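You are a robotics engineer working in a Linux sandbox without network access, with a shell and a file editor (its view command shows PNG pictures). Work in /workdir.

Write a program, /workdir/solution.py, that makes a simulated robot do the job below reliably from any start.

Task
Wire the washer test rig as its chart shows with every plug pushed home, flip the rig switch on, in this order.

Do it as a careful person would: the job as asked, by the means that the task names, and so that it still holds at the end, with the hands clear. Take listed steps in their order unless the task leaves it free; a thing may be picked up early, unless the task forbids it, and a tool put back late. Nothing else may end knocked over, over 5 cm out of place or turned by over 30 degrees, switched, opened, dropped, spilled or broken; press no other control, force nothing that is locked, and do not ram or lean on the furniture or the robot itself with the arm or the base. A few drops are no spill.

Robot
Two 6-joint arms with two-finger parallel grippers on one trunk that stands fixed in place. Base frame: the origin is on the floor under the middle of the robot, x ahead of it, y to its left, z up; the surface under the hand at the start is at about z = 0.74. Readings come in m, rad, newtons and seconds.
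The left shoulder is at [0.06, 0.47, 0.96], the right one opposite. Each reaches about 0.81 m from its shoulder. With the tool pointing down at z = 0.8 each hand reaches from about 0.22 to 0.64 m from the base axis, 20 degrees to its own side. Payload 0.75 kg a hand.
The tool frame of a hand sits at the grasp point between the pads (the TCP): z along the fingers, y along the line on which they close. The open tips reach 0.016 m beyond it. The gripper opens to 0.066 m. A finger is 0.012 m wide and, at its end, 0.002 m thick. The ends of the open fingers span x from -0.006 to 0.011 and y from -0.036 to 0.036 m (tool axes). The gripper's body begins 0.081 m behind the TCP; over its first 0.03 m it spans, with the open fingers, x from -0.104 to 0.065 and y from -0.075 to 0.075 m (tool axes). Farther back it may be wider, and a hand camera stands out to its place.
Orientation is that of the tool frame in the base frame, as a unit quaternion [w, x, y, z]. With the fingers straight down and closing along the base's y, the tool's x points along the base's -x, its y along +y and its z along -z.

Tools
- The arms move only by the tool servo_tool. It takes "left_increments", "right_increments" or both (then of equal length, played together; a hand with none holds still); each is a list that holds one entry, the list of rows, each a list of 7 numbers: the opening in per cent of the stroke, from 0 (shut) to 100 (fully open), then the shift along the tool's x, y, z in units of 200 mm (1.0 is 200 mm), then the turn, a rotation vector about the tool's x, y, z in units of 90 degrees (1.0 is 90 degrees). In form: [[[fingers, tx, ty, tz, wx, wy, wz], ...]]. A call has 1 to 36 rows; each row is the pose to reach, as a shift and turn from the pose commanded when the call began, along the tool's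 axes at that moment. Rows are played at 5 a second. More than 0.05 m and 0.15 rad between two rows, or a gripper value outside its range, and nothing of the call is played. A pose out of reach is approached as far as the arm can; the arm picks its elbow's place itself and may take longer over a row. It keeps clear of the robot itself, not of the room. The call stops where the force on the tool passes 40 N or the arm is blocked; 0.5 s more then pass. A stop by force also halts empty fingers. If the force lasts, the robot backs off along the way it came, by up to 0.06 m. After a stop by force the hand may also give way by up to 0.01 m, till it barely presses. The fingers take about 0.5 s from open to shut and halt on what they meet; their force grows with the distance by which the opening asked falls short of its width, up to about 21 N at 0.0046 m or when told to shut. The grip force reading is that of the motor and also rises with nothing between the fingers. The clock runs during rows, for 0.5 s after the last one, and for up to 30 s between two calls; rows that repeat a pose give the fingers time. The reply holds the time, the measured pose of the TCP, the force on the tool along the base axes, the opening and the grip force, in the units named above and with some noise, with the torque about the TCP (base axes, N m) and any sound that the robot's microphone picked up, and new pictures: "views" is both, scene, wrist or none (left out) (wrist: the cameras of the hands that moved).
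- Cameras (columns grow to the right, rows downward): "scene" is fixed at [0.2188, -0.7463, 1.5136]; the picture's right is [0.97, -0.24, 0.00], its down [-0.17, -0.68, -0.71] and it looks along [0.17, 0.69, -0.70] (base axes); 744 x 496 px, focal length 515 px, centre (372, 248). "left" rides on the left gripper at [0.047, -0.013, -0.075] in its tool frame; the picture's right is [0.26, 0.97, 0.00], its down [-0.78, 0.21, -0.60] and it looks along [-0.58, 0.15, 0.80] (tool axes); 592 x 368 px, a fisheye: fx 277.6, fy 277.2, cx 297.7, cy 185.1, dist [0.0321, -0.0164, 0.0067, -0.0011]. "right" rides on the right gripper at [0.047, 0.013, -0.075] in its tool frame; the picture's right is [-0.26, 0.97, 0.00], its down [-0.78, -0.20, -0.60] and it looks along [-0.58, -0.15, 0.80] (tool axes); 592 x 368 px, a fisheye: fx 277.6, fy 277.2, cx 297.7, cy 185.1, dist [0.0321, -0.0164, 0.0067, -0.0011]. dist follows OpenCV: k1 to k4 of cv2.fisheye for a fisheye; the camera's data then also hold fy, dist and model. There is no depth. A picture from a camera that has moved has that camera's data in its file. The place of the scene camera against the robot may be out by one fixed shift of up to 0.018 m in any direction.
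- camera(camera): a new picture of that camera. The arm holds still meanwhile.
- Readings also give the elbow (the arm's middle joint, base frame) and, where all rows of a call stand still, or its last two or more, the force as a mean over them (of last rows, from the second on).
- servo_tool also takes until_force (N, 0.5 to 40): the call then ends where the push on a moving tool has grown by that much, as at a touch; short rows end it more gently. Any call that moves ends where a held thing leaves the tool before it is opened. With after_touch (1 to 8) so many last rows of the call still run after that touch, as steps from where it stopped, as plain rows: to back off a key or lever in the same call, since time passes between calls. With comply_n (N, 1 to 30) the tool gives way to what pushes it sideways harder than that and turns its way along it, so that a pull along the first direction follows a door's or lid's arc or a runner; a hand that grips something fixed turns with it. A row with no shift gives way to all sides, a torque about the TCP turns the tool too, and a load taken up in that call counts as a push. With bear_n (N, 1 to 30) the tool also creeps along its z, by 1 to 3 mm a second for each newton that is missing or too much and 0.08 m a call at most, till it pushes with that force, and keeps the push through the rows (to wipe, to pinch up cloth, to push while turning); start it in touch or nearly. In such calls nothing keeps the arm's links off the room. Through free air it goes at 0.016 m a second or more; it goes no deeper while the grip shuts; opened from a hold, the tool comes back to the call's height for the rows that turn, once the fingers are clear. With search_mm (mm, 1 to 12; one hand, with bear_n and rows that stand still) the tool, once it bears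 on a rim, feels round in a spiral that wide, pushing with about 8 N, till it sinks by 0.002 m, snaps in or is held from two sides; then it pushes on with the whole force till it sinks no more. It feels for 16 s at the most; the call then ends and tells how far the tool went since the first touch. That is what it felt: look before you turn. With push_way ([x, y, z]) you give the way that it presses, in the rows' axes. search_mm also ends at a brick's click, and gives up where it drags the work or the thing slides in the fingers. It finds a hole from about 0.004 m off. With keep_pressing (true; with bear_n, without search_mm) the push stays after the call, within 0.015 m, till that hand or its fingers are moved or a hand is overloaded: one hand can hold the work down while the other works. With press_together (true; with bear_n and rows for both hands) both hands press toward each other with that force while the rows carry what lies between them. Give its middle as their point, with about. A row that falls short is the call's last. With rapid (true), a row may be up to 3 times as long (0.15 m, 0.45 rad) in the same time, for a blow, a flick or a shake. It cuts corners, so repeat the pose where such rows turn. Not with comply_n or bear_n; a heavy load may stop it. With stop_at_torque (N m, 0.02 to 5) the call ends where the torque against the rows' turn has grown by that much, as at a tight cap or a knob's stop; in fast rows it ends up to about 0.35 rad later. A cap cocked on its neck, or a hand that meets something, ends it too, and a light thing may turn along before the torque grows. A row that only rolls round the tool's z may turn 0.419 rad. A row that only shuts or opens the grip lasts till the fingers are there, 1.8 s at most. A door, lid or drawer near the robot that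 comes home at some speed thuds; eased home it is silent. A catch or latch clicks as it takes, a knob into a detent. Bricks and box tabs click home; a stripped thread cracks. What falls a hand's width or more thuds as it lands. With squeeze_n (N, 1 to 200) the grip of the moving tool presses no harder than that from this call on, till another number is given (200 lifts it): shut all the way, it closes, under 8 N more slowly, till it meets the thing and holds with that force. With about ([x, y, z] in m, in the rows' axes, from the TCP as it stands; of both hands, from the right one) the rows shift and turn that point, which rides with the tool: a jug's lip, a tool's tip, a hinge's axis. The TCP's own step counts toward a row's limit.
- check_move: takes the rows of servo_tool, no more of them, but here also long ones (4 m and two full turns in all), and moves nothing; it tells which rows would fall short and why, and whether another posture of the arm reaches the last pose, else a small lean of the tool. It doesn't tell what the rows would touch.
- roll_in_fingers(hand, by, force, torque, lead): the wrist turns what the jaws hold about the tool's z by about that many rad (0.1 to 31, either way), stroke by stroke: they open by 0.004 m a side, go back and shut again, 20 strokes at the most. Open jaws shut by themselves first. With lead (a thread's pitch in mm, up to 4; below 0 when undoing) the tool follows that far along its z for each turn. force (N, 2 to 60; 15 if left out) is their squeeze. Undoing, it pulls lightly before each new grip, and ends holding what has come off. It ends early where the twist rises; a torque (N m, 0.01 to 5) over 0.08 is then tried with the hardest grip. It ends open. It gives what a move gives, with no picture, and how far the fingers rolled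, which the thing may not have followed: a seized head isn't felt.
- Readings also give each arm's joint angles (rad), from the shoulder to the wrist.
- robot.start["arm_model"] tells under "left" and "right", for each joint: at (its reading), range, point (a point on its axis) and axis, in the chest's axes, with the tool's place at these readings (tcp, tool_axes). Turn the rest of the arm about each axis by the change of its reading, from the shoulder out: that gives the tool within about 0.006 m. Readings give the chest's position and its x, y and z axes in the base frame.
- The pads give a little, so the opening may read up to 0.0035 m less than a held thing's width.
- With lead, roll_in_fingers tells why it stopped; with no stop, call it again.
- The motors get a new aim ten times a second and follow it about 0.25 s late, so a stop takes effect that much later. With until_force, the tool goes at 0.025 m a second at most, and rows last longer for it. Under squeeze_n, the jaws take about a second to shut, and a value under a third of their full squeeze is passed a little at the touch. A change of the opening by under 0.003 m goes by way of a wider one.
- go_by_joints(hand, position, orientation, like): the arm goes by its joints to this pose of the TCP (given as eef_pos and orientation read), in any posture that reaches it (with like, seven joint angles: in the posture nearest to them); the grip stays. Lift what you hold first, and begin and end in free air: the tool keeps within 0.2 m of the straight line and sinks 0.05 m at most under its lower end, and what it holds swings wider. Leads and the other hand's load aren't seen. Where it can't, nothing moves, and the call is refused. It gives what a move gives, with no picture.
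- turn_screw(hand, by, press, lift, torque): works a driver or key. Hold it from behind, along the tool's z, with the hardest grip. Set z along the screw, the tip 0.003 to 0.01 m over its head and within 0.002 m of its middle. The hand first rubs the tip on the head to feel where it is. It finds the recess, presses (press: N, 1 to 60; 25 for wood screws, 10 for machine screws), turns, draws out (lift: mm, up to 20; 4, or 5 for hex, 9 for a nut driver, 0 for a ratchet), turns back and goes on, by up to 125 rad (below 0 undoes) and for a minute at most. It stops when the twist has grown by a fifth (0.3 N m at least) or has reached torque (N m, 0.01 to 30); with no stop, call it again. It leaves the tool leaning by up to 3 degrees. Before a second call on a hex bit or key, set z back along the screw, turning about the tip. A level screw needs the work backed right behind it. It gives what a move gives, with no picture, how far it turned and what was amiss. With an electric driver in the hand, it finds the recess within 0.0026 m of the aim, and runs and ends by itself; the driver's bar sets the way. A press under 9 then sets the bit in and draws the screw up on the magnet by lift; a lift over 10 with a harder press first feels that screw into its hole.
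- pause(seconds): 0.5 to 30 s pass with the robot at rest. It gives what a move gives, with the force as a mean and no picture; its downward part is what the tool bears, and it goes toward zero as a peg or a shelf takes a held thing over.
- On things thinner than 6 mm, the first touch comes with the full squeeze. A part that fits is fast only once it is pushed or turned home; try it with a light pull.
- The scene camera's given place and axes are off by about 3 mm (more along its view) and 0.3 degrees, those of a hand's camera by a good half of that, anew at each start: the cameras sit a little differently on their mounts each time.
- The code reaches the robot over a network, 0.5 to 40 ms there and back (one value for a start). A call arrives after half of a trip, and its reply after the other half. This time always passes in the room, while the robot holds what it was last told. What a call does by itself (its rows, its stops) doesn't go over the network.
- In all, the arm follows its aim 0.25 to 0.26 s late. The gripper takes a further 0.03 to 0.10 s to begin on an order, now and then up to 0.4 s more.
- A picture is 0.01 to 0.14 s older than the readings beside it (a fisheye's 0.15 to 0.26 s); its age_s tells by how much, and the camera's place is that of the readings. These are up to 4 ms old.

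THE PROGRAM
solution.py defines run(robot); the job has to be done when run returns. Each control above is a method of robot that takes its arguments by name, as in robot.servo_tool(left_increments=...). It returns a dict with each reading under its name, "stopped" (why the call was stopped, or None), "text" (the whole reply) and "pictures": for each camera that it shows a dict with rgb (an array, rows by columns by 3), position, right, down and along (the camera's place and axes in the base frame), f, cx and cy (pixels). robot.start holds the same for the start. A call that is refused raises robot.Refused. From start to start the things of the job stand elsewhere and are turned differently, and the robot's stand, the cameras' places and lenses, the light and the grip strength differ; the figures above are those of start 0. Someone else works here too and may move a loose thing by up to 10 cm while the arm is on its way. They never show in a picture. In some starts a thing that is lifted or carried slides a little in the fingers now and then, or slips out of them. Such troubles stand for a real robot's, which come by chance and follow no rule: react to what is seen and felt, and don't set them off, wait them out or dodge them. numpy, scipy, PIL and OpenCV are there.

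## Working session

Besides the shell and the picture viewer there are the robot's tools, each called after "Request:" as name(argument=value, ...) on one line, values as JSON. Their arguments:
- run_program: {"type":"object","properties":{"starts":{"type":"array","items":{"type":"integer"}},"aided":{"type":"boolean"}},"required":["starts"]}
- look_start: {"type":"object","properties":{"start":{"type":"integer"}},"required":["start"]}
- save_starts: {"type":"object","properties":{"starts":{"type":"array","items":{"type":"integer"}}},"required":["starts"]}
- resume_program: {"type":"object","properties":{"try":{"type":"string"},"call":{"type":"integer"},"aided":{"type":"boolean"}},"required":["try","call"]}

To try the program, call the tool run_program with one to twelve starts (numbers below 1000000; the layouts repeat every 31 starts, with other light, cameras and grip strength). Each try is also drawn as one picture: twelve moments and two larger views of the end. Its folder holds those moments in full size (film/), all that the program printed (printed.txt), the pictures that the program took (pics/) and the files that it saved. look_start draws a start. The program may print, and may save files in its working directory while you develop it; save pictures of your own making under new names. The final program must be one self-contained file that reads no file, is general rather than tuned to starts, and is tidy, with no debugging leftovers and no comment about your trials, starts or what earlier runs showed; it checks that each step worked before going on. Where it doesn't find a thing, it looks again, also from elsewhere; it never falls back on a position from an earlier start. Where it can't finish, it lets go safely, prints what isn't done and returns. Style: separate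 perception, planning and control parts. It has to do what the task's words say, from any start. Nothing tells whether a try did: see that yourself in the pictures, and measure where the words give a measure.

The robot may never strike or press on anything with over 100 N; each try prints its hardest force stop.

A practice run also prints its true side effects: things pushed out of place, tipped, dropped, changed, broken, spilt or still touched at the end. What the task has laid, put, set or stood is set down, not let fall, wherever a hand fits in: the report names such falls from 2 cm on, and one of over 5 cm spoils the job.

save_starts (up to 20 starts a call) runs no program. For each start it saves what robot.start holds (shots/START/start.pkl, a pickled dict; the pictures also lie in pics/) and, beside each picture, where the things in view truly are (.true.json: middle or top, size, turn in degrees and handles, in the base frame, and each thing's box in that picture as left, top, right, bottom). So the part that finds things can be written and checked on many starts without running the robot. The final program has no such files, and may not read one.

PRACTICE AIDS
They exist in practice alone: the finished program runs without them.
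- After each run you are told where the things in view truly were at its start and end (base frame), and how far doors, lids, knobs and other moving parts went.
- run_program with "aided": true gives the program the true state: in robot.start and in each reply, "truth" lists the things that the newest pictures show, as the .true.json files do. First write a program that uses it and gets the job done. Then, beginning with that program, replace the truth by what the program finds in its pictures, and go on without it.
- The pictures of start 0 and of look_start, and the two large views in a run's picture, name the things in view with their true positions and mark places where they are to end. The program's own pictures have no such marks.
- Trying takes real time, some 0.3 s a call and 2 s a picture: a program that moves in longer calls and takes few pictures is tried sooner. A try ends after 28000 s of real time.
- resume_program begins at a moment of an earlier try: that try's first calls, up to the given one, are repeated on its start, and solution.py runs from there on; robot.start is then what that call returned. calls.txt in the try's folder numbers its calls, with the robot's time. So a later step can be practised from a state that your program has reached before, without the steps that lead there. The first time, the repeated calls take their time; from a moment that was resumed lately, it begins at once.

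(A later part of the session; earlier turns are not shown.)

```bash
cd /workdir; cat src/p3_plug.py src/p4_chart.py
```

```text
# ======================================================================================
# Perception: plugs
# ======================================================================================
def bench_white(view):
    """The colour that grey has in this picture, taken from the bench; None if too little shows."""
    x, y = np.meshgrid(np.arange(-0.18, -0.02, 0.006), np.arange(-0.5, 0.5, 0.006))
    pixels = view.project(np.c_[x.ravel(), y.ravel(), 0 * x.ravel()])
    columns, rows = pixels[view.shows(pixels)].astype(int).T
    colours = view.rgb[rows, columns].astype(np.float32)
    top = colours.max(1)
    colours = colours[(top > 60) & (top < 250) & (colours.min(1) > 0.6 * top)]
    return np.median(colours / colours.mean(1, keepdims=True), 0) if len(colours) > 50 else None


def colour_strength(view, colour):
    """How much of a lead's colour each pixel holds; 0 for greys."""
    pure = cv2.cvtColor(np.float32([[[HUES[colour], 1, 1]]]), cv2.COLOR_HSV2RGB)[0, 0]
    return (view.rgb / view.white @ unit(pure - pure.mean())).astype(np.float32)


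def plug_outline(eye, boot=True):
    """The rim of a plug's coloured body as seen from `eye`, all in the plug's frame.

    Returns points, the directions that lead out of the colour there, and the rim's own directions.
    """
    core = PLUG_HALF - PLUG_ROUNDING
    points, outward, along = [], [], []
    for a, b, c in ((0, 1, 2), (1, 2, 0), (2, 0, 1)):
        for sign_b, sign_c in itertools.product((-1, 1), repeat=2):
            corner = np.zeros(3)
            corner[[b, c]] = sign_b * core[b], sign_c * core[c]
            normal = unit(np.cross(np.eye(3)[a], corner - eye))
            normal *= np.sign(normal[b] * sign_b)
            if normal[c] * sign_c > 0:
                for place in np.linspace(-core[a], core[a], int(core[a] / 0.0007)):
                    points.append(corner + np.eye(3)[a] * place + PLUG_ROUNDING * normal)
                    outward.append(normal)
                    along.append(np.eye(3)[a])
    points, outward, along = np.array(points), np.array(outward), np.array(along)
    if not boot or eye[0] > -PLUG_HALF[0]:
        return points, outward, along
    tail = np.outer(PLUG_HALF[0] + np.linspace(0, 0.025, 12), [-1, 0, 0])
    free = norm(np.cross(unit(points - eye)[:, None], tail - eye), axis=-1).min(1) > BOOT_RADIUS + 0.0004
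    angles = np.arctan2(eye[2], eye[1]) + np.linspace(-1.2, 1.2, 12 if eye[0] < -0.035 else 0)
    ring = np.c_[0 * angles, np.cos(angles), np.sin(angles)]
    return (np.r_[points[free], BOOT_RADIUS * ring - [PLUG_HALF[0], 0, 0]], np.r_[outward[free], -ring],
            np.r_[along[free], np.cross(ring, [1, 0, 0])])


def find_rim(view, strength, plug, reach):
    """Seek the colour's rim across a plug's expected outline.

    Returns the outline's points, the picture's normals there, the rim's pixels and which were found.
    """
    points, outward, along = plug_outline(apply(inv(plug), view.pose[:3, 3]))
    pixels = view.project(apply(plug, points))
    normals = unit(view.project(apply(plug, points + 1e-4 * along)) - pixels)[:, ::-1] * [1, -1]
    normals *= np.sign(((view.project(apply(plug, points + 1e-4 * outward)) - pixels) * normals).sum(1))[:, None]
    offsets = np.arange(-reach - 2, reach + 2.01, 0.25)
    profiles = sample(strength, pixels[:, None] + offsets[:, None] * normals[:, None])
    windows = np.lib.stride_tricks.sliding_window_view(profiles, 17, axis=1)
    inside, outside = windows[..., :3].mean(-1), windows[..., -3:].mean(-1)
    fall = np.maximum(inside - outside, 1e-3)
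    sharpness = (windows[..., 6] - windows[..., 10]) / (fall + 6) * ((outside < 0.7 * inside) & (fall > 5))
    best = np.arange(len(points)), sharpness.argmax(1)
    covered = np.clip((windows[best] - outside[best][:, None]) / fall[best][:, None], 0, 1).sum(1)
    rim = pixels + (offsets[best[1]] + (covered - 0.5) * 0.25)[:, None] * normals
    return points, normals, rim, (sharpness[best] > 0.15) & view.shows(rim, 3)


@dataclass
class Plug:
    """A plug as seen: `fit` is the share of its outline that the picture bears out."""
    colour: str
    pose: np.ndarray
    fit: float = 1

    @property
    def at(self):
        return self.pose[:3, 3]


def fit_plug(view, colour, strength, guess, spread):
    """Fit a plug's outline to a picture; `spread` tells how far each part of its twist may stray."""
    plug = guess
    for reach in (4, 4, 3, 2, 1.5):
        points, normals, rim, found = find_rim(view, strength, plug, reach)
        for _ in range(3):
            misses = ((rim - view.project(apply(plug, points))) * normals).sum(1)
            moved = [((rim - view.project(apply(plug @ step(1e-6 * motion), points))) * normals).sum(1)
                     for motion in np.eye(6)]
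            rates = (misses - np.array(moved)).T / 1e-6
            weight = found / 0.5 ** 2 / (1 + (misses / (0.4 * reach)) ** 2) ** 2
            known = rates.T @ (rates * weight[:, None]) + np.diag(spread ** -2)
            pull = rates.T @ (weight * misses) - twist(inv(guess) @ plug) / spread ** 2
            plug = plug @ step(np.linalg.solve(known, pull))
    hidden = ~found & (sample(view.other_colours(colour), view.project(apply(plug, points))) > 0.5)
    borne_out = found / (1 + (misses / 0.9) ** 4)
    return Plug(colour, plug, borne_out.sum() / (len(points) - min(hidden.sum(), len(points) / 3)))


def best_placing(view, mask, plugs, shifts):
    """Of some poses, each tried at some shifts, the one whose outline suits a mask best."""
    best = (-np.inf, None)
    for plug in plugs:
        points, outward, _ = plug_outline(apply(inv(plug), view.pose[:3, 3]), boot=False)
        inner, outer = (sample(mask, view.project(apply(plug, points[::2] + outward[::2] * side) + shifts[:, None]))
                        for side in (-0.0015, 0.0015))
        scores = (inner - outer).mean(1)
        if scores.max() > best[0]:
            best = scores.max(), pose(shifts[scores.argmax()]) @ plug
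    return best[1]


def tail_evidence(view, mask, plug):
    """How much the rear end of a plug's pose looks like a tail: a black boot, then the cable."""
    boot = view.project(apply(plug, [[-0.021, 0, 0], [-0.024, 0, 0]]))
    beside = view.project(apply(plug, [[-0.022, 0.014, -0.008], [-0.022, -0.014, -0.008]]))
    cable = view.project(apply(plug, [[[x, y, -0.001] for y in np.arange(-0.003, 0.0031, 0.001)]
                                      for x in (-0.030, -0.033, -0.036)]))
    darkness = 1 - sample(view.grey, boot).mean() / max(sample(view.grey, beside).max(), 1)
    uncoloured = view.shows(boot).all() and sample(mask, boot).max() < 0.5
    return uncoloured * (0.5 * np.clip(darkness, 0, 1) + sample(mask, cable).max(1).mean())


def grid_shifts(first, second, reach, size):
    steps = np.arange(-reach, reach + size / 2, size)
    return np.array([a * first + b * second for a in steps for b in steps])


LYING_SPREAD = np.array([0.01, 0.01, 0.001, 0.03, 0.03, 0.3])
HELD_SPREAD = np.array([0.006, 0.001, 0.004, 0.01, 0.15, 0.01])


def colour_lumps(view, colour):
    """Places on the bench where a colour, with any lead that lies across it, is too thick to be a cable."""
    bridged = cv2.morphologyEx(view.masks[colour], cv2.MORPH_CLOSE, np.ones((15, 15)))
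    mask = np.maximum(view.masks[colour], bridged * view.other_colours(colour))
    thickness = cv2.distanceTransform(mask.astype(np.uint8), cv2.DIST_L2, 5)
    rows, columns = np.nonzero(thickness > 1.5)
    rays = view.rays(np.c_[columns, rows])
    ranges = (view.pose[2, 3] - 0.010) / np.maximum(-rays[:, 2], 0.15)
    places = view.pose[:3, 3] + rays * ranges[:, None]
    radii = thickness[rows, columns] * ranges / view.focal[0]
    beside = np.abs(places[:, 1]) > max(PLATE_SOCKETS) + PLATE_HALF + 0.03
    radii *= (rays[:, 2] < -0.15) & (places[:, 0] < np.where(beside, 0.08, BOARD_FRONT - 0.006)) & (radii < 0.016)
    radii *= norm(places[:, :2], axis=1) < 0.75
    lumps = []
    while len(radii) and radii.max() > 0.0048 and len(lumps) < 6:
        lumps.append(places[radii.argmax()])
        radii *= norm(places - lumps[-1], axis=1) > 0.022
    return lumps


def lying_plugs(view, colour):
    """The plugs of a colour that lie on the bench, flat or on a side."""
    mask, strength = view.masks[colour], colour_strength(view, colour)
    shifts = grid_shifts(np.eye(3)[0], np.eye(3)[1], 0.009, 0.0015)
    plugs = []
    for x, y, _ in colour_lumps(view, colour):
        fits = []
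        for height, roll, order in ((PLUG_HALF[2], 0, [0, 1, 2, 3, 4, 5]), (PLUG_HALF[1], 90, [0, 2, 1, 3, 5, 4])):
            turns = Rotation.from_euler("ZX", [[yaw, roll] for yaw in range(-90, 90, 15)], degrees=True)
            guess = best_placing(view, mask, [pose([x, y, height], turn) for turn in turns.as_matrix()], shifts)
            plug = fit_plug(view, colour, strength, guess, LYING_SPREAD[order])
            reverse = plug.pose @ pose(turn=np.pi * plug.pose[2, :3])
            if tail_evidence(view, mask, reverse) > tail_evidence(view, mask, plug.pose) + 0.5:
                plug = fit_plug(view, colour, strength, reverse, LYING_SPREAD[order])
            fits.append(plug)
            if fits[0].fit > 0.85:
                break
        plug = fits[-1] if fits[-1].fit > fits[0].fit + 0.15 else fits[0]
        if plug.fit > 0.5 and all(norm(plug.at - other.at) > 0.015 for other in plugs):
            plugs.append(plug)
    return plugs


def held_plug(view, colour, expected):
    """The plug between the fingers, which may have slid or pivoted from where it is expected."""
    strength = colour_strength(view, colour)
    shifts = grid_shifts(expected[:3, 0], expected[:3, 2], 0.012, 0.001)
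    best = fit_plug(view, colour, strength, expected, HELD_SPREAD)
    for pitch in (0, -6, 6, -14, 14, -24, 24, -36, 36):
        if abs(pitch) > 6 and best.fit > 0.75:
            break
        guess = best_placing(view, view.masks[colour], [expected @ pose(turn=[0, np.radians(pitch), 0])], shifts)
        best = max(best, fit_plug(view, colour, strength, guess, HELD_SPREAD), key=lambda plug: plug.fit)
    return best


SEATED_SPREAD = np.array([0.006, 0.001, 0.001, 0.03, 0.03, 0.03])


def seated_plug(view, colour, home):
    """The plug in or partly in the socket where `home` is its place."""
    strength = colour_strength(view, colour)
    fits = [fit_plug(view, colour, strength, pose([-out, 0, 0]) @ home, SEATED_SPREAD) for out in (0, 0.004, 0.008)]
    return fits[0] if fits[0].fit > 0.8 else max(fits, key=lambda plug: plug.fit)


def room_beside(view, plug):
    """How much free bench there is to the left and to the right of a plug, before another lead."""
    widths = np.arange(0.001, 0.02, 0.001)
    room = []
    for side in (1, -1):
        strip = [[[x, side * (PLUG_HALF[1] + width), -0.003] for x in np.linspace(-0.007, 0.007, 8)]
                 for width in widths]
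        taken = sample(view.other_colours(plug.colour), view.project(apply(level(plug.pose), strip))) > 0.5
        room.append(min(widths[taken.sum(1) > 1], default=widths[-1]))
    return room


def leads_over(views, plug, heights, half_width):
    """The points round a lying plug, at some heights over its middle, that all pictures give to another lead."""
    grid = np.meshgrid(np.arange(-0.05, 0.04, 0.002), np.arange(-half_width, half_width + 0.001, 0.002), heights)
    points = apply(level(plug.pose), np.stack(grid, -1))
    pixels = [view.project(points) for view in views]
    taken = [np.all([sample(view.masks[colour], at) > 0.3 for view, at in zip(views, pixels)], 0)
             for colour in HUES if colour != plug.colour]
    return points[np.any(taken, 0)]

# ======================================================================================
# Perception: the chart
# ======================================================================================
# On the chart's face, from the middle of its foot: rows of a letter, a colour bar and a part's name.
CHART_HALF, CHART_HEIGHT, CHART_LEAN = 0.21, 0.298, 30
CHART_ROWS = {letter: 0.2425 - 0.0371 * i for i, letter in enumerate(CONTROLLER_SOCKETS)}
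CHART_TILE, CHART_BAR, CHART_NAME = (0.159, 0.196), (0.014, 0.1535), (-0.195, 0.0015)


def line_width(text, height):
    return lettering(text, 100).shape[1] * height / 100


def line_marks(text, left, z, height, ink, paint, pieces):
    return word_marks(text, left - line_width(text, height) / 2, z, height, ink, paint, pieces)


def chart_name_marks(name, z):
    height = min(0.0214, (CHART_NAME[1] - CHART_NAME[0]) / line_width(name, 1))
    return line_marks(name, CHART_NAME[1], z, height, INK, LIGHT_PAINT, 3)[:2]


def search_chart(view):
    """Seek the chart behind the rig by its title and its letters; sets view.pose in its frame."""
    boxes = [(-CHART_HALF, CHART_HALF, 0.035, 0.265, LIGHT_PAINT), (-CHART_HALF, CHART_HALF, 0.265, CHART_HEIGHT, DARK_PAINT)]
    marks = line_marks("TEST RIG WIRING", 0.197, 0.2825, 0.0197, LIGHT_PAINT, DARK_PAINT, 6)
    for letter, z in CHART_ROWS.items():
        boxes += [(*CHART_TILE, z - 0.0155, z + 0.0155, DARK_PAINT), (*CHART_BAR, z - 0.0115, z + 0.0115, 0.45),
                  (*CHART_NAME, z - 0.0107, z + 0.0107, 0.5)]
        marks += word_marks(letter, np.mean(CHART_TILE), z, 0.0214, LIGHT_PAINT, DARK_PAINT, 1)
    planes = [pose([x, 0, BENCH_Z], Rotation.from_euler("ZY", [yaw, CHART_LEAN], degrees=True).as_matrix())
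              for x in np.arange(0.62, 0.86, 0.02) for yaw in range(-20, 21, 4)]
    return search_face(view, boxes, marks, planes, 0.003, (0.3, 0.05))


class Chart:
    """The colours and the parts' names by letter, gathered from as many pictures as it takes.

    `names_y` tells where along the rig the names are to be seen.
    """

    def __init__(self):
        self.colours, self.names = {}, {}
        self.names_y = 0.0

    def is_read(self):
        return len(set(self.colours.values())) == len(set(self.names.values())) == len(CHART_ROWS)

    def read(self, placed, rig):
        """Take in what a picture shows clearly, given the rig's pose in the base frame."""
        view = copy.copy(placed)
        view.read = rig @ placed.pose
        if len(search_chart(view).points) < 6:
            return
        self.names_y = apply(placed.pose @ inv(view.pose), [0, -0.07, CHART_HEIGHT / 2])[1]
        for letter, z in CHART_ROWS.items():
            bar = view.project(np.array([[0, y, z] for y in np.linspace(*CHART_BAR, 30)[[2, 3, 4, -5, -4, -3]]]))
            shares = {colour: sample(mask, bar).mean() for colour, mask in view.masks.items()}
            if max(shares.values()) > 0.8:
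                self.colours[letter] = max(shares, key=shares.get)
            if name := best_name(view, lambda part: chart_name_marks(part, z), 5, 0.75):
                self.names[letter] = name


# ======================================================================================
# Perception: the switch
# ======================================================================================
LEVER_PIVOT = np.array([0.035, -0.060, 0.088])
LEVER_HALF = np.array([0.003, 0.005, 0.0085])
LEVER_THROW = np.radians(30)
LEVER_PLATE_HALF = np.array([0.0105, 0.008, 0.001])


def silhouette(view, points):
    sheet = np.zeros(view.grey.shape, np.uint8)
    return cv2.fillConvexPoly(sheet, cv2.convexHull(np.int32(16 * view.project(points))), 1, shift=4) > 0


def switch_is_on(view):
    """Whether the red lever shows where it leans when it is on."""
    lever = CORNERS * LEVER_HALF + [0, 0, LEVER_HALF[2]]
    off, on = (silhouette(view, apply(pose(LEVER_PIVOT, [0, lean, 0]), lever)) for lean in (-LEVER_THROW, LEVER_THROW))
    telling = on & ~off & ~silhouette(view, LEVER_PIVOT + CORNERS * LEVER_PLATE_HALF)
    log("   switch", view.masks["RED"][telling].mean(), telling.sum())  #dbg
    return view.masks["RED"][telling].sum() > 0.6 * max(telling.sum(), 50)


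# ======================================================================================
# Perception: what is known of the bench
# ======================================================================================
@dataclass
class Socket:
    """A socket, the colour of the plug that belongs in it, and how far the work on it has got."""
    name: str
    y: float
    colour: str
    filled: bool = False
    latched: bool = False
    tries: int = 0
    setbacks: int = 0

    @property
    def home(self):
        """The pose of a plug that is pushed home in it."""
        return pose([-PLUG_HALF[0], self.y, SOCKET_Z])

    def has_home(self, plug):
        """Whether a plug shows at home; one that was heard to snap in is either that or well out."""
        return plug.fit > 0.6 and plug.at[0] > -PLUG_HALF[0] - (0.0035 if self.latched else 0.0022)


class Eyes:
    """Places the hands' pictures against the rig, and remembers the labels and loose plugs in them."""

    def __init__(self, calibration):
        self.calibration = calibration
        self.marks = plain_marks()
        self.plates = {}
        self.whites = {}
        self.loose = {colour: [] for colour in HUES}

    def has_found_rig(self, hand):
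        return hand in self.whites

    def place(self, hand, joints, picture):
        """The picture as a View with its pose; None if this hand has yet to find the rig."""
        view = View(picture)
        if self.has_found_rig(hand):
            matches = locate_camera(view, *self.calibration.expect(hand, joints, view), self.marks)
        else:
            matches = search_rig(view, self.marks)
            if len(matches.points) < 7 or np.ptp(matches.points[:, 1]) < 0.12:
                return None
        if len(matches.points):
            self.calibration.add(hand, joints, view, matches)
        for y in set(PLATE_SOCKETS) - set(self.plates.values()):
            if (name := read_label(view, y)) and name not in self.plates:
                self.plates[name] = y
                self.marks += label_marks(name, y)
        white = bench_white(view)
        view.white = self.whites[hand] = self.whites.get(hand, np.ones(3)) if white is None else white
        view.n = len(matches.points)  #dbg
        return view

    def note_plugs(self, view, sockets):
        """Remember the loose plugs in a picture, the latest sightings first."""
        for colour in HUES:
            filled = [socket for socket in sockets if socket.colour == colour and socket.filled]
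            if wanted := 2 - len(filled):
                seen = [plug for plug in lying_plugs(view, colour) if plug.fit > 0.65
                        and not any(in_line(view, plug.at, socket.home[:3, 3]) for socket in filled)]
                seen.sort(key=lambda plug: -plug.fit)
                earlier = self.loose[colour]
                for plug in seen:
                    earlier = without_nearest(earlier, plug.at, 0.05 if len(seen + earlier) <= wanted else 0.15)
                self.loose[colour] = (seen + earlier)[:wanted]

    def missing(self, sockets):
        """The colours of which fewer loose plugs are known than there are empty sockets."""
        return [colour for colour, plugs in self.loose.items()
                if len(plugs) < sum(socket.colour == colour and not socket.filled for socket in sockets)]

    def forget(self, plug):
        self.loose[plug.colour] = without_nearest(self.loose[plug.colour], plug.at, 0.05)


def in_line(view, first, second):
    """Whether two places would be taken for each other in a picture."""
    return norm(np.cross(unit(first - view.pose[:3, 3]), second - view.pose[:3, 3])) < 0.015


def nearest(plugs, place, within):
    near = [plug for plug in plugs if norm(plug.at - place) < within]
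    return min(near, key=lambda plug: norm(plug.at - place), default=None)


def without_nearest(plugs, place, within):
    gone = nearest(plugs, place, within)
    return [plug for plug in plugs if plug is not gone]
```

```bash
cd /workdir; cat src/p5_plan.py src/p6_arm.py
```

```text
# ======================================================================================
# Planning
# ======================================================================================
# Solids as (lower corner, upper corner): the bench, the rig's board, its boxes and the parts on it.
FIXED_SOLIDS = np.array([
    [(-1, -1, -1), (1, 1, -0.006)],
    [(BOARD_FRONT, -0.45, 0), (0.14, 0.45, FRONT_Z[0])],
    [(0, -0.44, 0), (0.14, 0.44, FRONT_Z[1])],
    [(0.02, -0.44, 0), (0.14, 0.44, 0.125)],
])
TRAVEL_Z = 0.13
CARRY_Z = 0.056
CARRY_X = -0.10
HOVER = 0.045
STAND_OFF = 0.012
RELEASE_OPENING = 0.031
HOVER_OPENING = 0.042


def hand_points(opening):
    """Points on the outside of the hand, in the tool's frame."""
    depth = np.linspace(0, 0.066, 12)
    points = [np.c_[edge + slope * depth, side * (opening / 2 + thickness * (0.002 + 0.38 * depth)), FINGERTIP[2] - depth]
              for edge, slope in ((-0.002, -0.39), (0.008, 0.27)) for side in (-1, 1) for thickness in (0, 1)]
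    for x, half_width, z in ((-0.04, 0.075, -0.075), (0.025, 0.075, -0.075), (0.065, 0.025, -0.072),
                             (-0.10, 0.035, -0.095), (-0.122, 0.035, -0.12)):
        points.append(np.array([[x, y, z] for y in np.linspace(-half_width, half_width, 5)]))
    return np.concatenate(points)


def solids_of(sockets):
    """All that the hand must not touch: the fixed solids and the plugs that are in."""
    plugs = [[(-0.04, socket.y - PLUG_HALF[1], SOCKET_Z - PLUG_HALF[2]), (0, socket.y + PLUG_HALF[1], SOCKET_Z + PLUG_HALF[2])]
             for socket in sockets if socket.filled]
    return np.concatenate([FIXED_SOLIDS, np.reshape(plugs, (-1, 2, 3))])


def clearance(tool, opening, solids):
    """The least distance between the hand and the solids; below zero if it is in one."""
    points = apply(tool, hand_points(opening))[:, None]
    return np.maximum(solids[:, 0] - points, points - solids[:, 1]).max(-1).min()


def strain(arm, tool):
    """How near a pose takes the arm to the ends of its reach or to a straight wrist; inf if too near."""
    joints = arm.joints_for(tool)
    if joints is None:
        return np.inf
    room = np.r_[arm.chain.room(joints)[[1, 2, 3, 5]], joints[4]]
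    spare = (room - [0.025, 0.35, 0.9, 0.15, 0.18]) / [0.25, 0.4, 0.8, 0.3, 0.25]
    return np.inf if spare.min() < 0 else 3 * (np.maximum(1 - spare, 0) ** 2).sum()


def pose_cost(arm, tool, opening, solids):
    """How bad it is to work at a pose; inf if it can't be done."""
    gap = clearance(tool, opening, solids)
    return np.inf if gap < 0.001 else strain(arm, tool) + max(0.005 - gap, 0) / 0.002


def grasp_pose(tilt, setback, swivel=0):
    """The tool in the frame of a level plug: its fingertips low on the body and short of the front."""
    lean = np.radians(tilt)
    tips = [0.006 * np.tan(lean) - 0.001 - setback, 0, 0.005 * abs(np.sin(lean)) - 0.0055]
    return hand_pose(tips, tilt, swivel) @ pose(-FINGERTIP)


@dataclass
class Plan:
    """Which arm takes a plug how, and the plug's goal.

    The hand comes `swivel` degrees askew, and the closing fingers turn the plug into line.
    """
    cost: float
    arm: "Arm"
    tilt: float
    setback: float
    swivel: float
    goal: np.ndarray

    def tool_at(self, plug):
        return level(plug.pose) @ grasp_pose(self.tilt, self.setback, self.swivel)


def plan_move(arms, plug, goal, solids, tilts=(15, 20, 25, 30, 35, 40, 45)):
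    """The easiest way to take a plug and bring it to `goal`, or None."""
    best = Plan(np.inf, None, 0, 0, 0, goal)
    for arm, tilt, setback in itertools.product(arms, tilts, (0, 0.004)):
        cost = abs(tilt - 24) / 20 + 100 * setback
        if cost < best.cost:
            cost += 1.5 * pose_cost(arm, goal @ grasp_pose(tilt, setback), RELEASE_OPENING, solids)
        for swivel in (0, -12, 12, -24, 24):
            plan = Plan(cost + (swivel / 16) ** 2, arm, tilt, setback, swivel, goal)
            if plan.cost < best.cost:
                plan.cost += pose_cost(arm, plan.tool_at(plug), RELEASE_OPENING, solids)
                best = min(best, plan, key=lambda option: option.cost)
    return best if best.arm else None


def plan_relay(arms, plug, socket, solids, others):
    """A move to a free place on the bench from which the plug is easier to plug in, or None."""
    places = []
    turned = heading(plug.pose)
    for x, y, yaw in itertools.product((-0.11, -0.15), np.linspace(plug.at[1], socket.y, 5), {0, 0.35 * turned}):
        place = Plug(plug.colour, pose([x, y, PLUG_HALF[2]], [0, 0, np.radians(yaw)]))
        onward = plan_move(arms, place, socket.home, solids, (20, 30, 40))
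        if onward and not nearest(others, place.at, 0.035):
            places.append((onward.cost + 5 * norm(place.at - plug.at), place.pose))
    options = []
    for cost, place in sorted(places, key=lambda entry: entry[0]):
        if plan := plan_move(arms, plug, place, solids, (-10, 0, 10, 25, 40)):
            plan.cost += cost
            options.append(plan)
        if len(options) == 4:
            break
    return min(options, key=lambda plan: plan.cost, default=None)


def fitted_grasp(plug, plan, room):
    """The tool's pose and opening for a grasp with so much room on each side; it stays above a lead that is close."""
    left, right = np.clip((np.array(room) - 0.002) / 2, 0.004, 0.006)
    opening = 2 * PLUG_HALF[1] + left + right + 0.01 * abs(np.sin(np.radians(plan.swivel)))
    return pose([0, 0, 0.003 * (min(room) < 0.008)]) @ plan.tool_at(plug) @ pose([0, (left - right) / 2, 0]), opening


def squared_grasp(plug, swivel, tool):
    """The tool's pose in the frame of a plug that the fingers have just centred and turned into line."""
    grasp = inv(level(plug.pose) @ pose(turn=[0, 0, np.radians(swivel)])) @ tool
    return hand_pose([grasp[0, 3], 0, grasp[2, 3]], np.degrees(np.arctan2(-grasp[2, 0], -grasp[0, 0])))


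def clearing_stroke(taken, plug, plan, gap):
    """How the shut fingers sweep other leads, which take up the points `taken`, out of the way of a grasp.

    Returns the tool's poses where they come down, where they stop and over the grasp, all `gap` above
    the plug's top; None if nothing is in the way.
    """
    tool = plan.tool_at(plug)
    along = tool[:3, 2]
    rise = plug.at[2] + PLUG_HALF[2] + gap - apply(tool, FINGERTIP + [FINGERTIP_HALF, 0, 0])[2]
    skim = tool @ pose([0, 0, rise / along[2]])
    frame = pose(apply(skim, FINGERTIP), [0, 0, np.radians(heading(tool) + 180)])
    spots = apply(inv(frame), taken - np.outer((taken[:, 2] - frame[2, 3]) / along[2], along))[:, :2]
    caught = spots[(np.abs(spots) < [0.013, RELEASE_OPENING / 2 + 0.003]).all(1)]
    if len(caught) < 5:
        return None
    onward = unit(apply(inv(frame), plan.goal[:3, 3])[:2])

    def shifted(shift):
        return pose(frame[:3, :2] @ shift) @ skim

    def push_from(entry):
        return unit(caught[np.argsort(norm(caught - entry, axis=1))[:max(len(caught) // 4, 5)]].mean(0) - entry)

    def cost(entry):
        hit = (np.abs(spots - entry) < [0.0085, 0.005]).all(1).sum()
        return 0.01 * hit + norm(entry) + 0.005 * push_from(entry) @ (onward + [1, 0])

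    for entry in sorted(grid_shifts(*np.eye(2), 0.024, 0.003), key=cost)[:20]:
        stroke = shifted(entry), shifted(0.01 * push_from(entry)), skim
        if all(pose_cost(plan.arm, way, 0, FIXED_SOLIDS) < np.inf for way in stroke):
            return stroke
    return None


def tipping_stroke(plug, plan):
    """The tool's poses between which the shut fingers push over a plug that lies on its side."""
    return [level(plug.pose) @ pose([0, y, PLUG_HALF[1]]) @ grasp_pose(plan.tilt, 0) for y in (0.018, -0.008)]


def carry_path(start, goal):
    """A plug's way from where it lies to just before its goal: low, but over the plugs that are in."""
    if abs(start[1, 3] - goal[1, 3]) < 0.02 or goal[2, 3] < SOCKET_Z:
        return [pose([min(-0.07 - start[0, 3], 0), 0, CARRY_Z - start[2, 3]]) @ start]
    return [pose([min(CARRY_X - start[0, 3], 0), 0, CARRY_Z - start[2, 3]]) @ start,
            pose([CARRY_X - goal[0, 3], 0, CARRY_Z - goal[2, 3]]) @ goal]


def on_bench(tool, grasp):
    """A pose of the tool lowered until the plug in it, or a fingertip, all but touches the bench."""
    body = np.r_[CORNERS * (PLUG_HALF - 0.001), [NOSE_TIP - [0, 0, 0.004]]]
    lowest = min(apply(tool @ inv(grasp), body)[:, 2].min(), apply(tool, hand_points(0))[:, 2].min())
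    return pose([min(-0.05 - tool[0, 3], 0), 0, 0.002 - lowest]) @ tool


def way_up(arm):
    """The poses that take the hand straight out of its work to the travelling height."""
    tool = arm.tool
    rise = TRAVEL_Z - tool[2, 3]
    ways = [pose([0, 0, rise]) @ tool, tool @ pose([0, 0, -rise]), tool @ pose([0, 0, -rise / 2])]
    return [way for way in ways if rise > 0.02 and strain(arm, way) < np.inf][:1]


def vantage(arms, liked_arm, place, away, liked_tilt, yaw):
    """An arm and a pose from which `place` shows between the open fingers, `away` beyond them."""
    options = []
    for arm, tilt in itertools.product(arms, (0, 12, 24, 36, 48)):
        tool = hand_pose(place, tilt, yaw) @ pose([0.25 * away - 0.005, 0, -away])
        cost = pose_cost(arm, tool, FULL_OPENING, FIXED_SOLIDS) + abs(tilt - liked_tilt) / 25
        options.append((cost + 1.5 * (arm is not liked_arm), arm, tool))
    cost, arm, tool = min(options, key=lambda option: option[0])
    if cost == np.inf:
        raise Trouble("no hand can look there")
    return arm, tool


def switch_pose(arms):
    """The arm for the switch, and its pose with the shut fingertips where the lever stands upright."""
    options = []
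    for arm, tilt in itertools.product(arms, (20, 25, 30, 35, 40, 45)):
        tips = LEVER_PIVOT + [0, 0, 0.007 + FINGERTIP_HALF * np.sin(np.radians(tilt))]
        tool = hand_pose(tips, tilt) @ pose(-FINGERTIP)
        options.append((strain(arm, tool) + abs(tilt - 25) / 20, arm, tool))
    return min(options, key=lambda option: option[0])[1:]


def pair_up(sockets, loose):
    """Give the known loose plugs their sockets, such that the two ends of a lead don't cross."""
    pairs = []
    for colour, plugs in loose.items():
        empty = [socket for socket in sockets if socket.colour == colour and not socket.filled]
        pairs += min((list(zip(plugs, order)) for order in itertools.permutations(empty)),
                     key=lambda choice: sum((plug.at[1] - socket.y) ** 2 for plug, socket in choice))
    return pairs


def lead_path(plugs, length):
    """Roughly how a lead lies, given its plugs' poses: back from each, bulging a little, and across."""
    tails = np.array([apply(plug, [-PLUG_HALF[0] - TAIL_LENGTH, 0, 0])[:2] for plug in plugs])
    span = abs(tails[0, 1] - tails[1, 1])
    back = tails[:, 0].mean() - (length + 0.043 - span) / 2
    legs = []
    for plug, (x, y) in zip(plugs, tails):
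        depth, out = max(x - back, 0.03), np.sign(y - tails[:, 1].mean())
        legs.append([plug[:2, 3], (x, y), (x - 0.55 * depth, y + 0.11 * out * depth), (x - 0.85 * depth, y),
                     (x - depth, y - out * min(0.05, span / 2))])
    bends = legs[0] + legs[1][::-1]
    return np.concatenate([np.linspace(a, b, 20) for a, b in zip(bends, bends[1:])])


def drawn_after(plug, socket):
    """A loose plug's pose once the other end of its lead has been brought to a socket."""
    reach = 0.85 * LEAD_LENGTHS[plug.colour]
    shift = np.clip(plug.at[1], socket.y - reach, socket.y + reach) - plug.at[1]
    return pose([-0.45 * abs(shift), shift, 0]) @ level(plug.pose) @ pose(turn=[0, 0, -9 * shift])


def snagging(path, own_path, socket):
    """How likely a plug, at the start of its own lead's path, is to snag on a lead that was laid over it.

    That lead may cover the plug; or it lies on the plug's cable, and the way to the socket leads over it.
    """
    loop = np.float32([(0, path[0, 1]), *path, (0, path[-1, 1])])
    inside = np.clip([cv2.pointPolygonTest(loop, tuple(point), True) / 0.015
                      for point in (own_path[0], (-0.04, socket.y), *own_path[20:80:10])], -1, 1)
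    parted = (1 - inside[0] * inside[1:]) / 2
    return 2 * parted[0] * parted[1:].max() + covering(path, own_path[0])


def covering(path, place):
    return np.clip((0.034 - norm(path - place, axis=1).min()) / 0.022, 0, 1) ** 2


def next_pair(pairs, sockets, side):
    """The plug and socket to do next, in the order that least often snags, swings or drags a lead.

    `side` is that of the arm at work, which is kept where that costs nothing.
    """
    plugs = {socket.name: plug for plug, socket in pairs}
    by_name = {socket.name: socket for socket in sockets}
    ends = {colour: frozenset(socket.name for socket in sockets if socket.colour == colour) for colour in HUES}
    mate = {name: min(ends[socket.colour] - {name}) for name, socket in by_name.items()}

    @lru_cache(None)
    def path_from(name, loose):
        """The path of a lead from one of its ends, with these of its ends still loose."""
        def pose_of(end):
            if end not in loose:
                return by_name[end].home
            return plugs[end].pose if mate[end] in loose else drawn_after(plugs[end], by_name[mate[end]])

        return lead_path([pose_of(name), pose_of(mate[name])], LEAD_LENGTHS[by_name[name].colour])

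    @lru_cache(None)
    def hindrance(name, colour, loose):
        """What a lead adds to the cost of filling the socket `name`, with these ends of both leads loose."""
        socket, theirs = by_name[name], loose & ends[colour]
        own_path = path_from(name, loose & ends[socket.colour])
        if colour == socket.colour:
            if len(theirs) == 1:
                return 0
            other = plugs[mate[name]].at[1]
            squeeze = (abs(other - plugs[name].at[1]) - abs(other - socket.y)) / LEAD_LENGTHS[colour]
            return 7 * max(squeeze, 0) ** 2 + 2 * abs(drawn_after(plugs[mate[name]], socket)[1, 3] - other)
        path = path_from(min(ends[colour]), theirs)
        return 0.3 * covering(path, own_path[0]) if len(theirs) == 2 else snagging(path, own_path, socket) * (1.5 - len(theirs) / 2)

    def cost(name, loose, last_side):
        own_side = 1 if by_name[name].y + plugs[name].at[1] > 0.08 else -1
        own = sum(hindrance(name, colour, loose & (ends[colour] | {name, mate[name]})) for colour in HUES)
        return own + 0.03 * (own_side != last_side) + least_cost(loose - {name}, own_side)

    @lru_cache(None)
    def least_cost(loose, last_side):
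        return min((cost(name, loose, last_side) for name in loose), default=0)

    log("order cost", float(least_cost(frozenset(plugs), side)))  #dbg
    return min(pairs, key=lambda pair: cost(pair[1].name, frozenset(plugs), side) + 0.4 * pair[1].setbacks)

# ======================================================================================
# Control: one arm
# ======================================================================================
class Arm:
    """Moves one arm to true poses, allowing for its calibration and for the friction in its joints.

    A joint only turns once its command leads it by enough to beat the friction.  `lead` is the
    estimate of command minus reading, so that a joint that is to turn back is first told to cross
    that dead band.
    """
    DEAD_BAND = np.array([0.0025, 0.012, 0.006, 0.0025, 0.0027, 0.003])
    STIFFNESS = 220
    MAX_ROWS = 36
    ROW_UNITS = np.array([0.2] * 3 + [np.pi / 2] * 3)

    def __init__(self, robot, hand, calibration):
        self.robot, self.hand, self.calibration = robot, hand, calibration
        self.chain = calibration.chains[hand]
        self.side = 1 if hand == "left" else -1
        self.grip = FULL_OPENING
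        self.lead = np.zeros(6)
        self.mount = None
        self.trim = np.eye(4)
        self.note(robot.start)

    def note(self, reply):
        """Take in the readings of a reply; the tool's pose tells the joints more finely than they read."""
        self.reply = reply
        self.opening = reply[f"{self.hand}_opening"]
        self.force = np.array(reply[f"{self.hand}_force"])  #dbg
        coarse = np.array(reply[f"{self.hand}_joint angles"])[self.chain.used]
        turn = Rotation.from_quat(np.roll(reply[f"{self.hand}_orientation"], -1)).as_matrix()
        tool, points, axes = self.chain.lines(coarse)
        trust = np.array([1e4] * 3 + [1.6e3] * 3)
        rates = turn_rates(points, axes, tool) * trust[:, None]
        error = twist(inv(tool) @ pose(reply[f"{self.hand}_eef_pos"], turn)) * trust
        self.joints = coarse + np.linalg.solve(rates.T @ rates + 2e3 ** 2 * np.eye(6), rates.T @ error)

    @property
    def tool(self):
        return self.calibration.tool(self.hand, self.joints) @ self.trim

    def trim_to(self, view):
        """Take up what the calibration misses hereabouts, from the pose of a picture just taken."""
        if self.mount is not None:
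            self.trim = inv(self.calibration.tool(self.hand, self.joints)) @ view.pose @ self.mount

    def joints_for(self, goal):
        """The joint readings at which the tool is truly at `goal`, or None if it can't get there."""
        offsets = self.calibration.offsets(self.hand)
        joints = self.chain.reach(self.calibration.rig @ goal @ inv(self.trim))
        return None if joints is None or self.chain.room(joints - offsets).min() < 0 else joints - offsets

    def band(self, joints):
        """The leads at which each joint begins to turn down and up; the shoulder's grows with its load."""
        points = self.chain.lines(joints)[1]
        low = -self.DEAD_BAND.copy()
        low[1] = -0.002 - 0.078 * norm((points[2] + points[4])[:2] / 2 - points[1, :2])
        return low, self.DEAD_BAND

    def lead_for(self, joints, turn):
        low, high = self.band(joints)
        return np.where(turn > 0.0007, high, np.where(turn < -0.0007, low, np.clip(self.lead, low, high)))

    def rows_through(self, aims):
        """The commands with more put between them, so that no step is too long for a row."""
        rows = [self.joints + self.lead]
        for aim in aims:
            change = twist(inv(self.chain.tool(rows[-1])) @ self.chain.tool(aim))
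            rows += list(np.linspace(rows[-1], aim, int(max(norm(change[:3]) / 0.045, norm(change[3:]) / 0.135)) + 2)[1:])
        return rows[1:]

    def play(self, aims, grip, **options):
        """Send commands, given as joint angles, in as few calls as may be; False if they were stopped."""
        aims, self.grip = self.rows_through(aims), grip
        while aims:
            count = len(aims) if len(aims) <= self.MAX_ROWS else self.MAX_ROWS - 6
            batch, aims = aims[:count], aims[count:]
            origin = inv(self.chain.tool(self.joints + self.lead))
            rows = [[100 * grip / FULL_OPENING, *(twist(origin @ self.chain.tool(aim)) / self.ROW_UNITS).tolist()]
                    for aim in batch]
            try:
                self.note(self.robot.servo_tool(**{f"{self.hand}_increments": [rows]}, **({} if aims else options)))
            except self.robot.Refused as refusal:
                raise Trouble(f"a move was refused ({refusal})") from refusal
            if self.reply["stopped"]:
                self.lead = np.zeros(6)
                return False
            self.lead = batch[-1] - self.joints
        return True

    def move(self, *goals, grip=None, speed=0.15, hold=2, free=True, **options):
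        """Go through poses, evenly in the joints, at `speed` (m/s); `free` says that nothing is touched."""
        target, aims = self.joints, []
        for goal in goals:
            start, target = target, self.joints_for(goal)
            if target is None:
                raise Trouble(f"the {self.hand} arm can't reach a pose")
            change = twist(inv(self.chain.tool(start)) @ self.chain.tool(target))
            count = max(norm(change[:3]) * 5 / speed, norm(change[3:]) / 0.1, np.abs(target - start).max() / 0.15)
            ends = [joints + self.lead_for(joints, target - start) for joints in (start, target)]
            aims += list(np.linspace(*ends, int(count) + 2)[1:])
        done = self.play(aims + aims[-1:] * hold, self.grip if grip is None else grip, **options)
        if done and free:
            turned = self.joints - start
            self.lead = self.lead_for(self.joints, turned * (np.abs(turned) > 0.003))
        return done

    def miss(self, goal, point):
        """How far a point that rides with the tool is from where `goal` puts it."""
        return apply(self.tool, point) - apply(goal, point)

    def approach(self, start, goal, point, within, tries, **options):
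        """Bring a point to within a box round its goal; each new try comes from `start`, so friction acts alike."""
        self.move(goal, hold=1, **options)
        log("   near", self.miss(goal, point) * 1000)  #dbg
        for _ in range(tries):
            if (np.abs(self.miss(goal, point)) < within).all():
                break
            self.move(start @ inv(goal) @ start, start, speed=0.04)
            self.move(goal, hold=1, speed=0.04)
            log("   near", self.miss(goal, point) * 1000)  #dbg

    def set_grip(self, grip, rows=3, **options):
        return self.play([self.joints + self.lead] * rows, grip, **options)

    def shove(self, distance, force):
        """Advance the command into the rig by a distance, and by as much again as adds a force that way."""
        tool, points, axes = self.chain.lines(self.joints)
        rates = turn_rates(points, axes, tool)
        way = np.r_[self.tool[0, :3], 0, 0, 0]
        aim = self.joints + self.lead
        further = aim + np.linalg.lstsq(rates, distance * way, rcond=1e-3)[0] + force * way @ rates / self.STIFFNESS
        return self.play([(aim + further) / 2, further, further], self.grip)

    def relax(self):
        """Stop pressing on whatever is touched."""
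        self.play([self.joints + self.lead / 2, self.joints, self.joints], self.grip)

    def holds_plug(self):
        return self.grip == 0 and -0.0035 < self.opening - 2 * PLUG_HALF[1] < 0.0015

    def heard(self, sound):
        return any(line.startswith("heard") and sound in line for line in self.reply["text"].splitlines())
```

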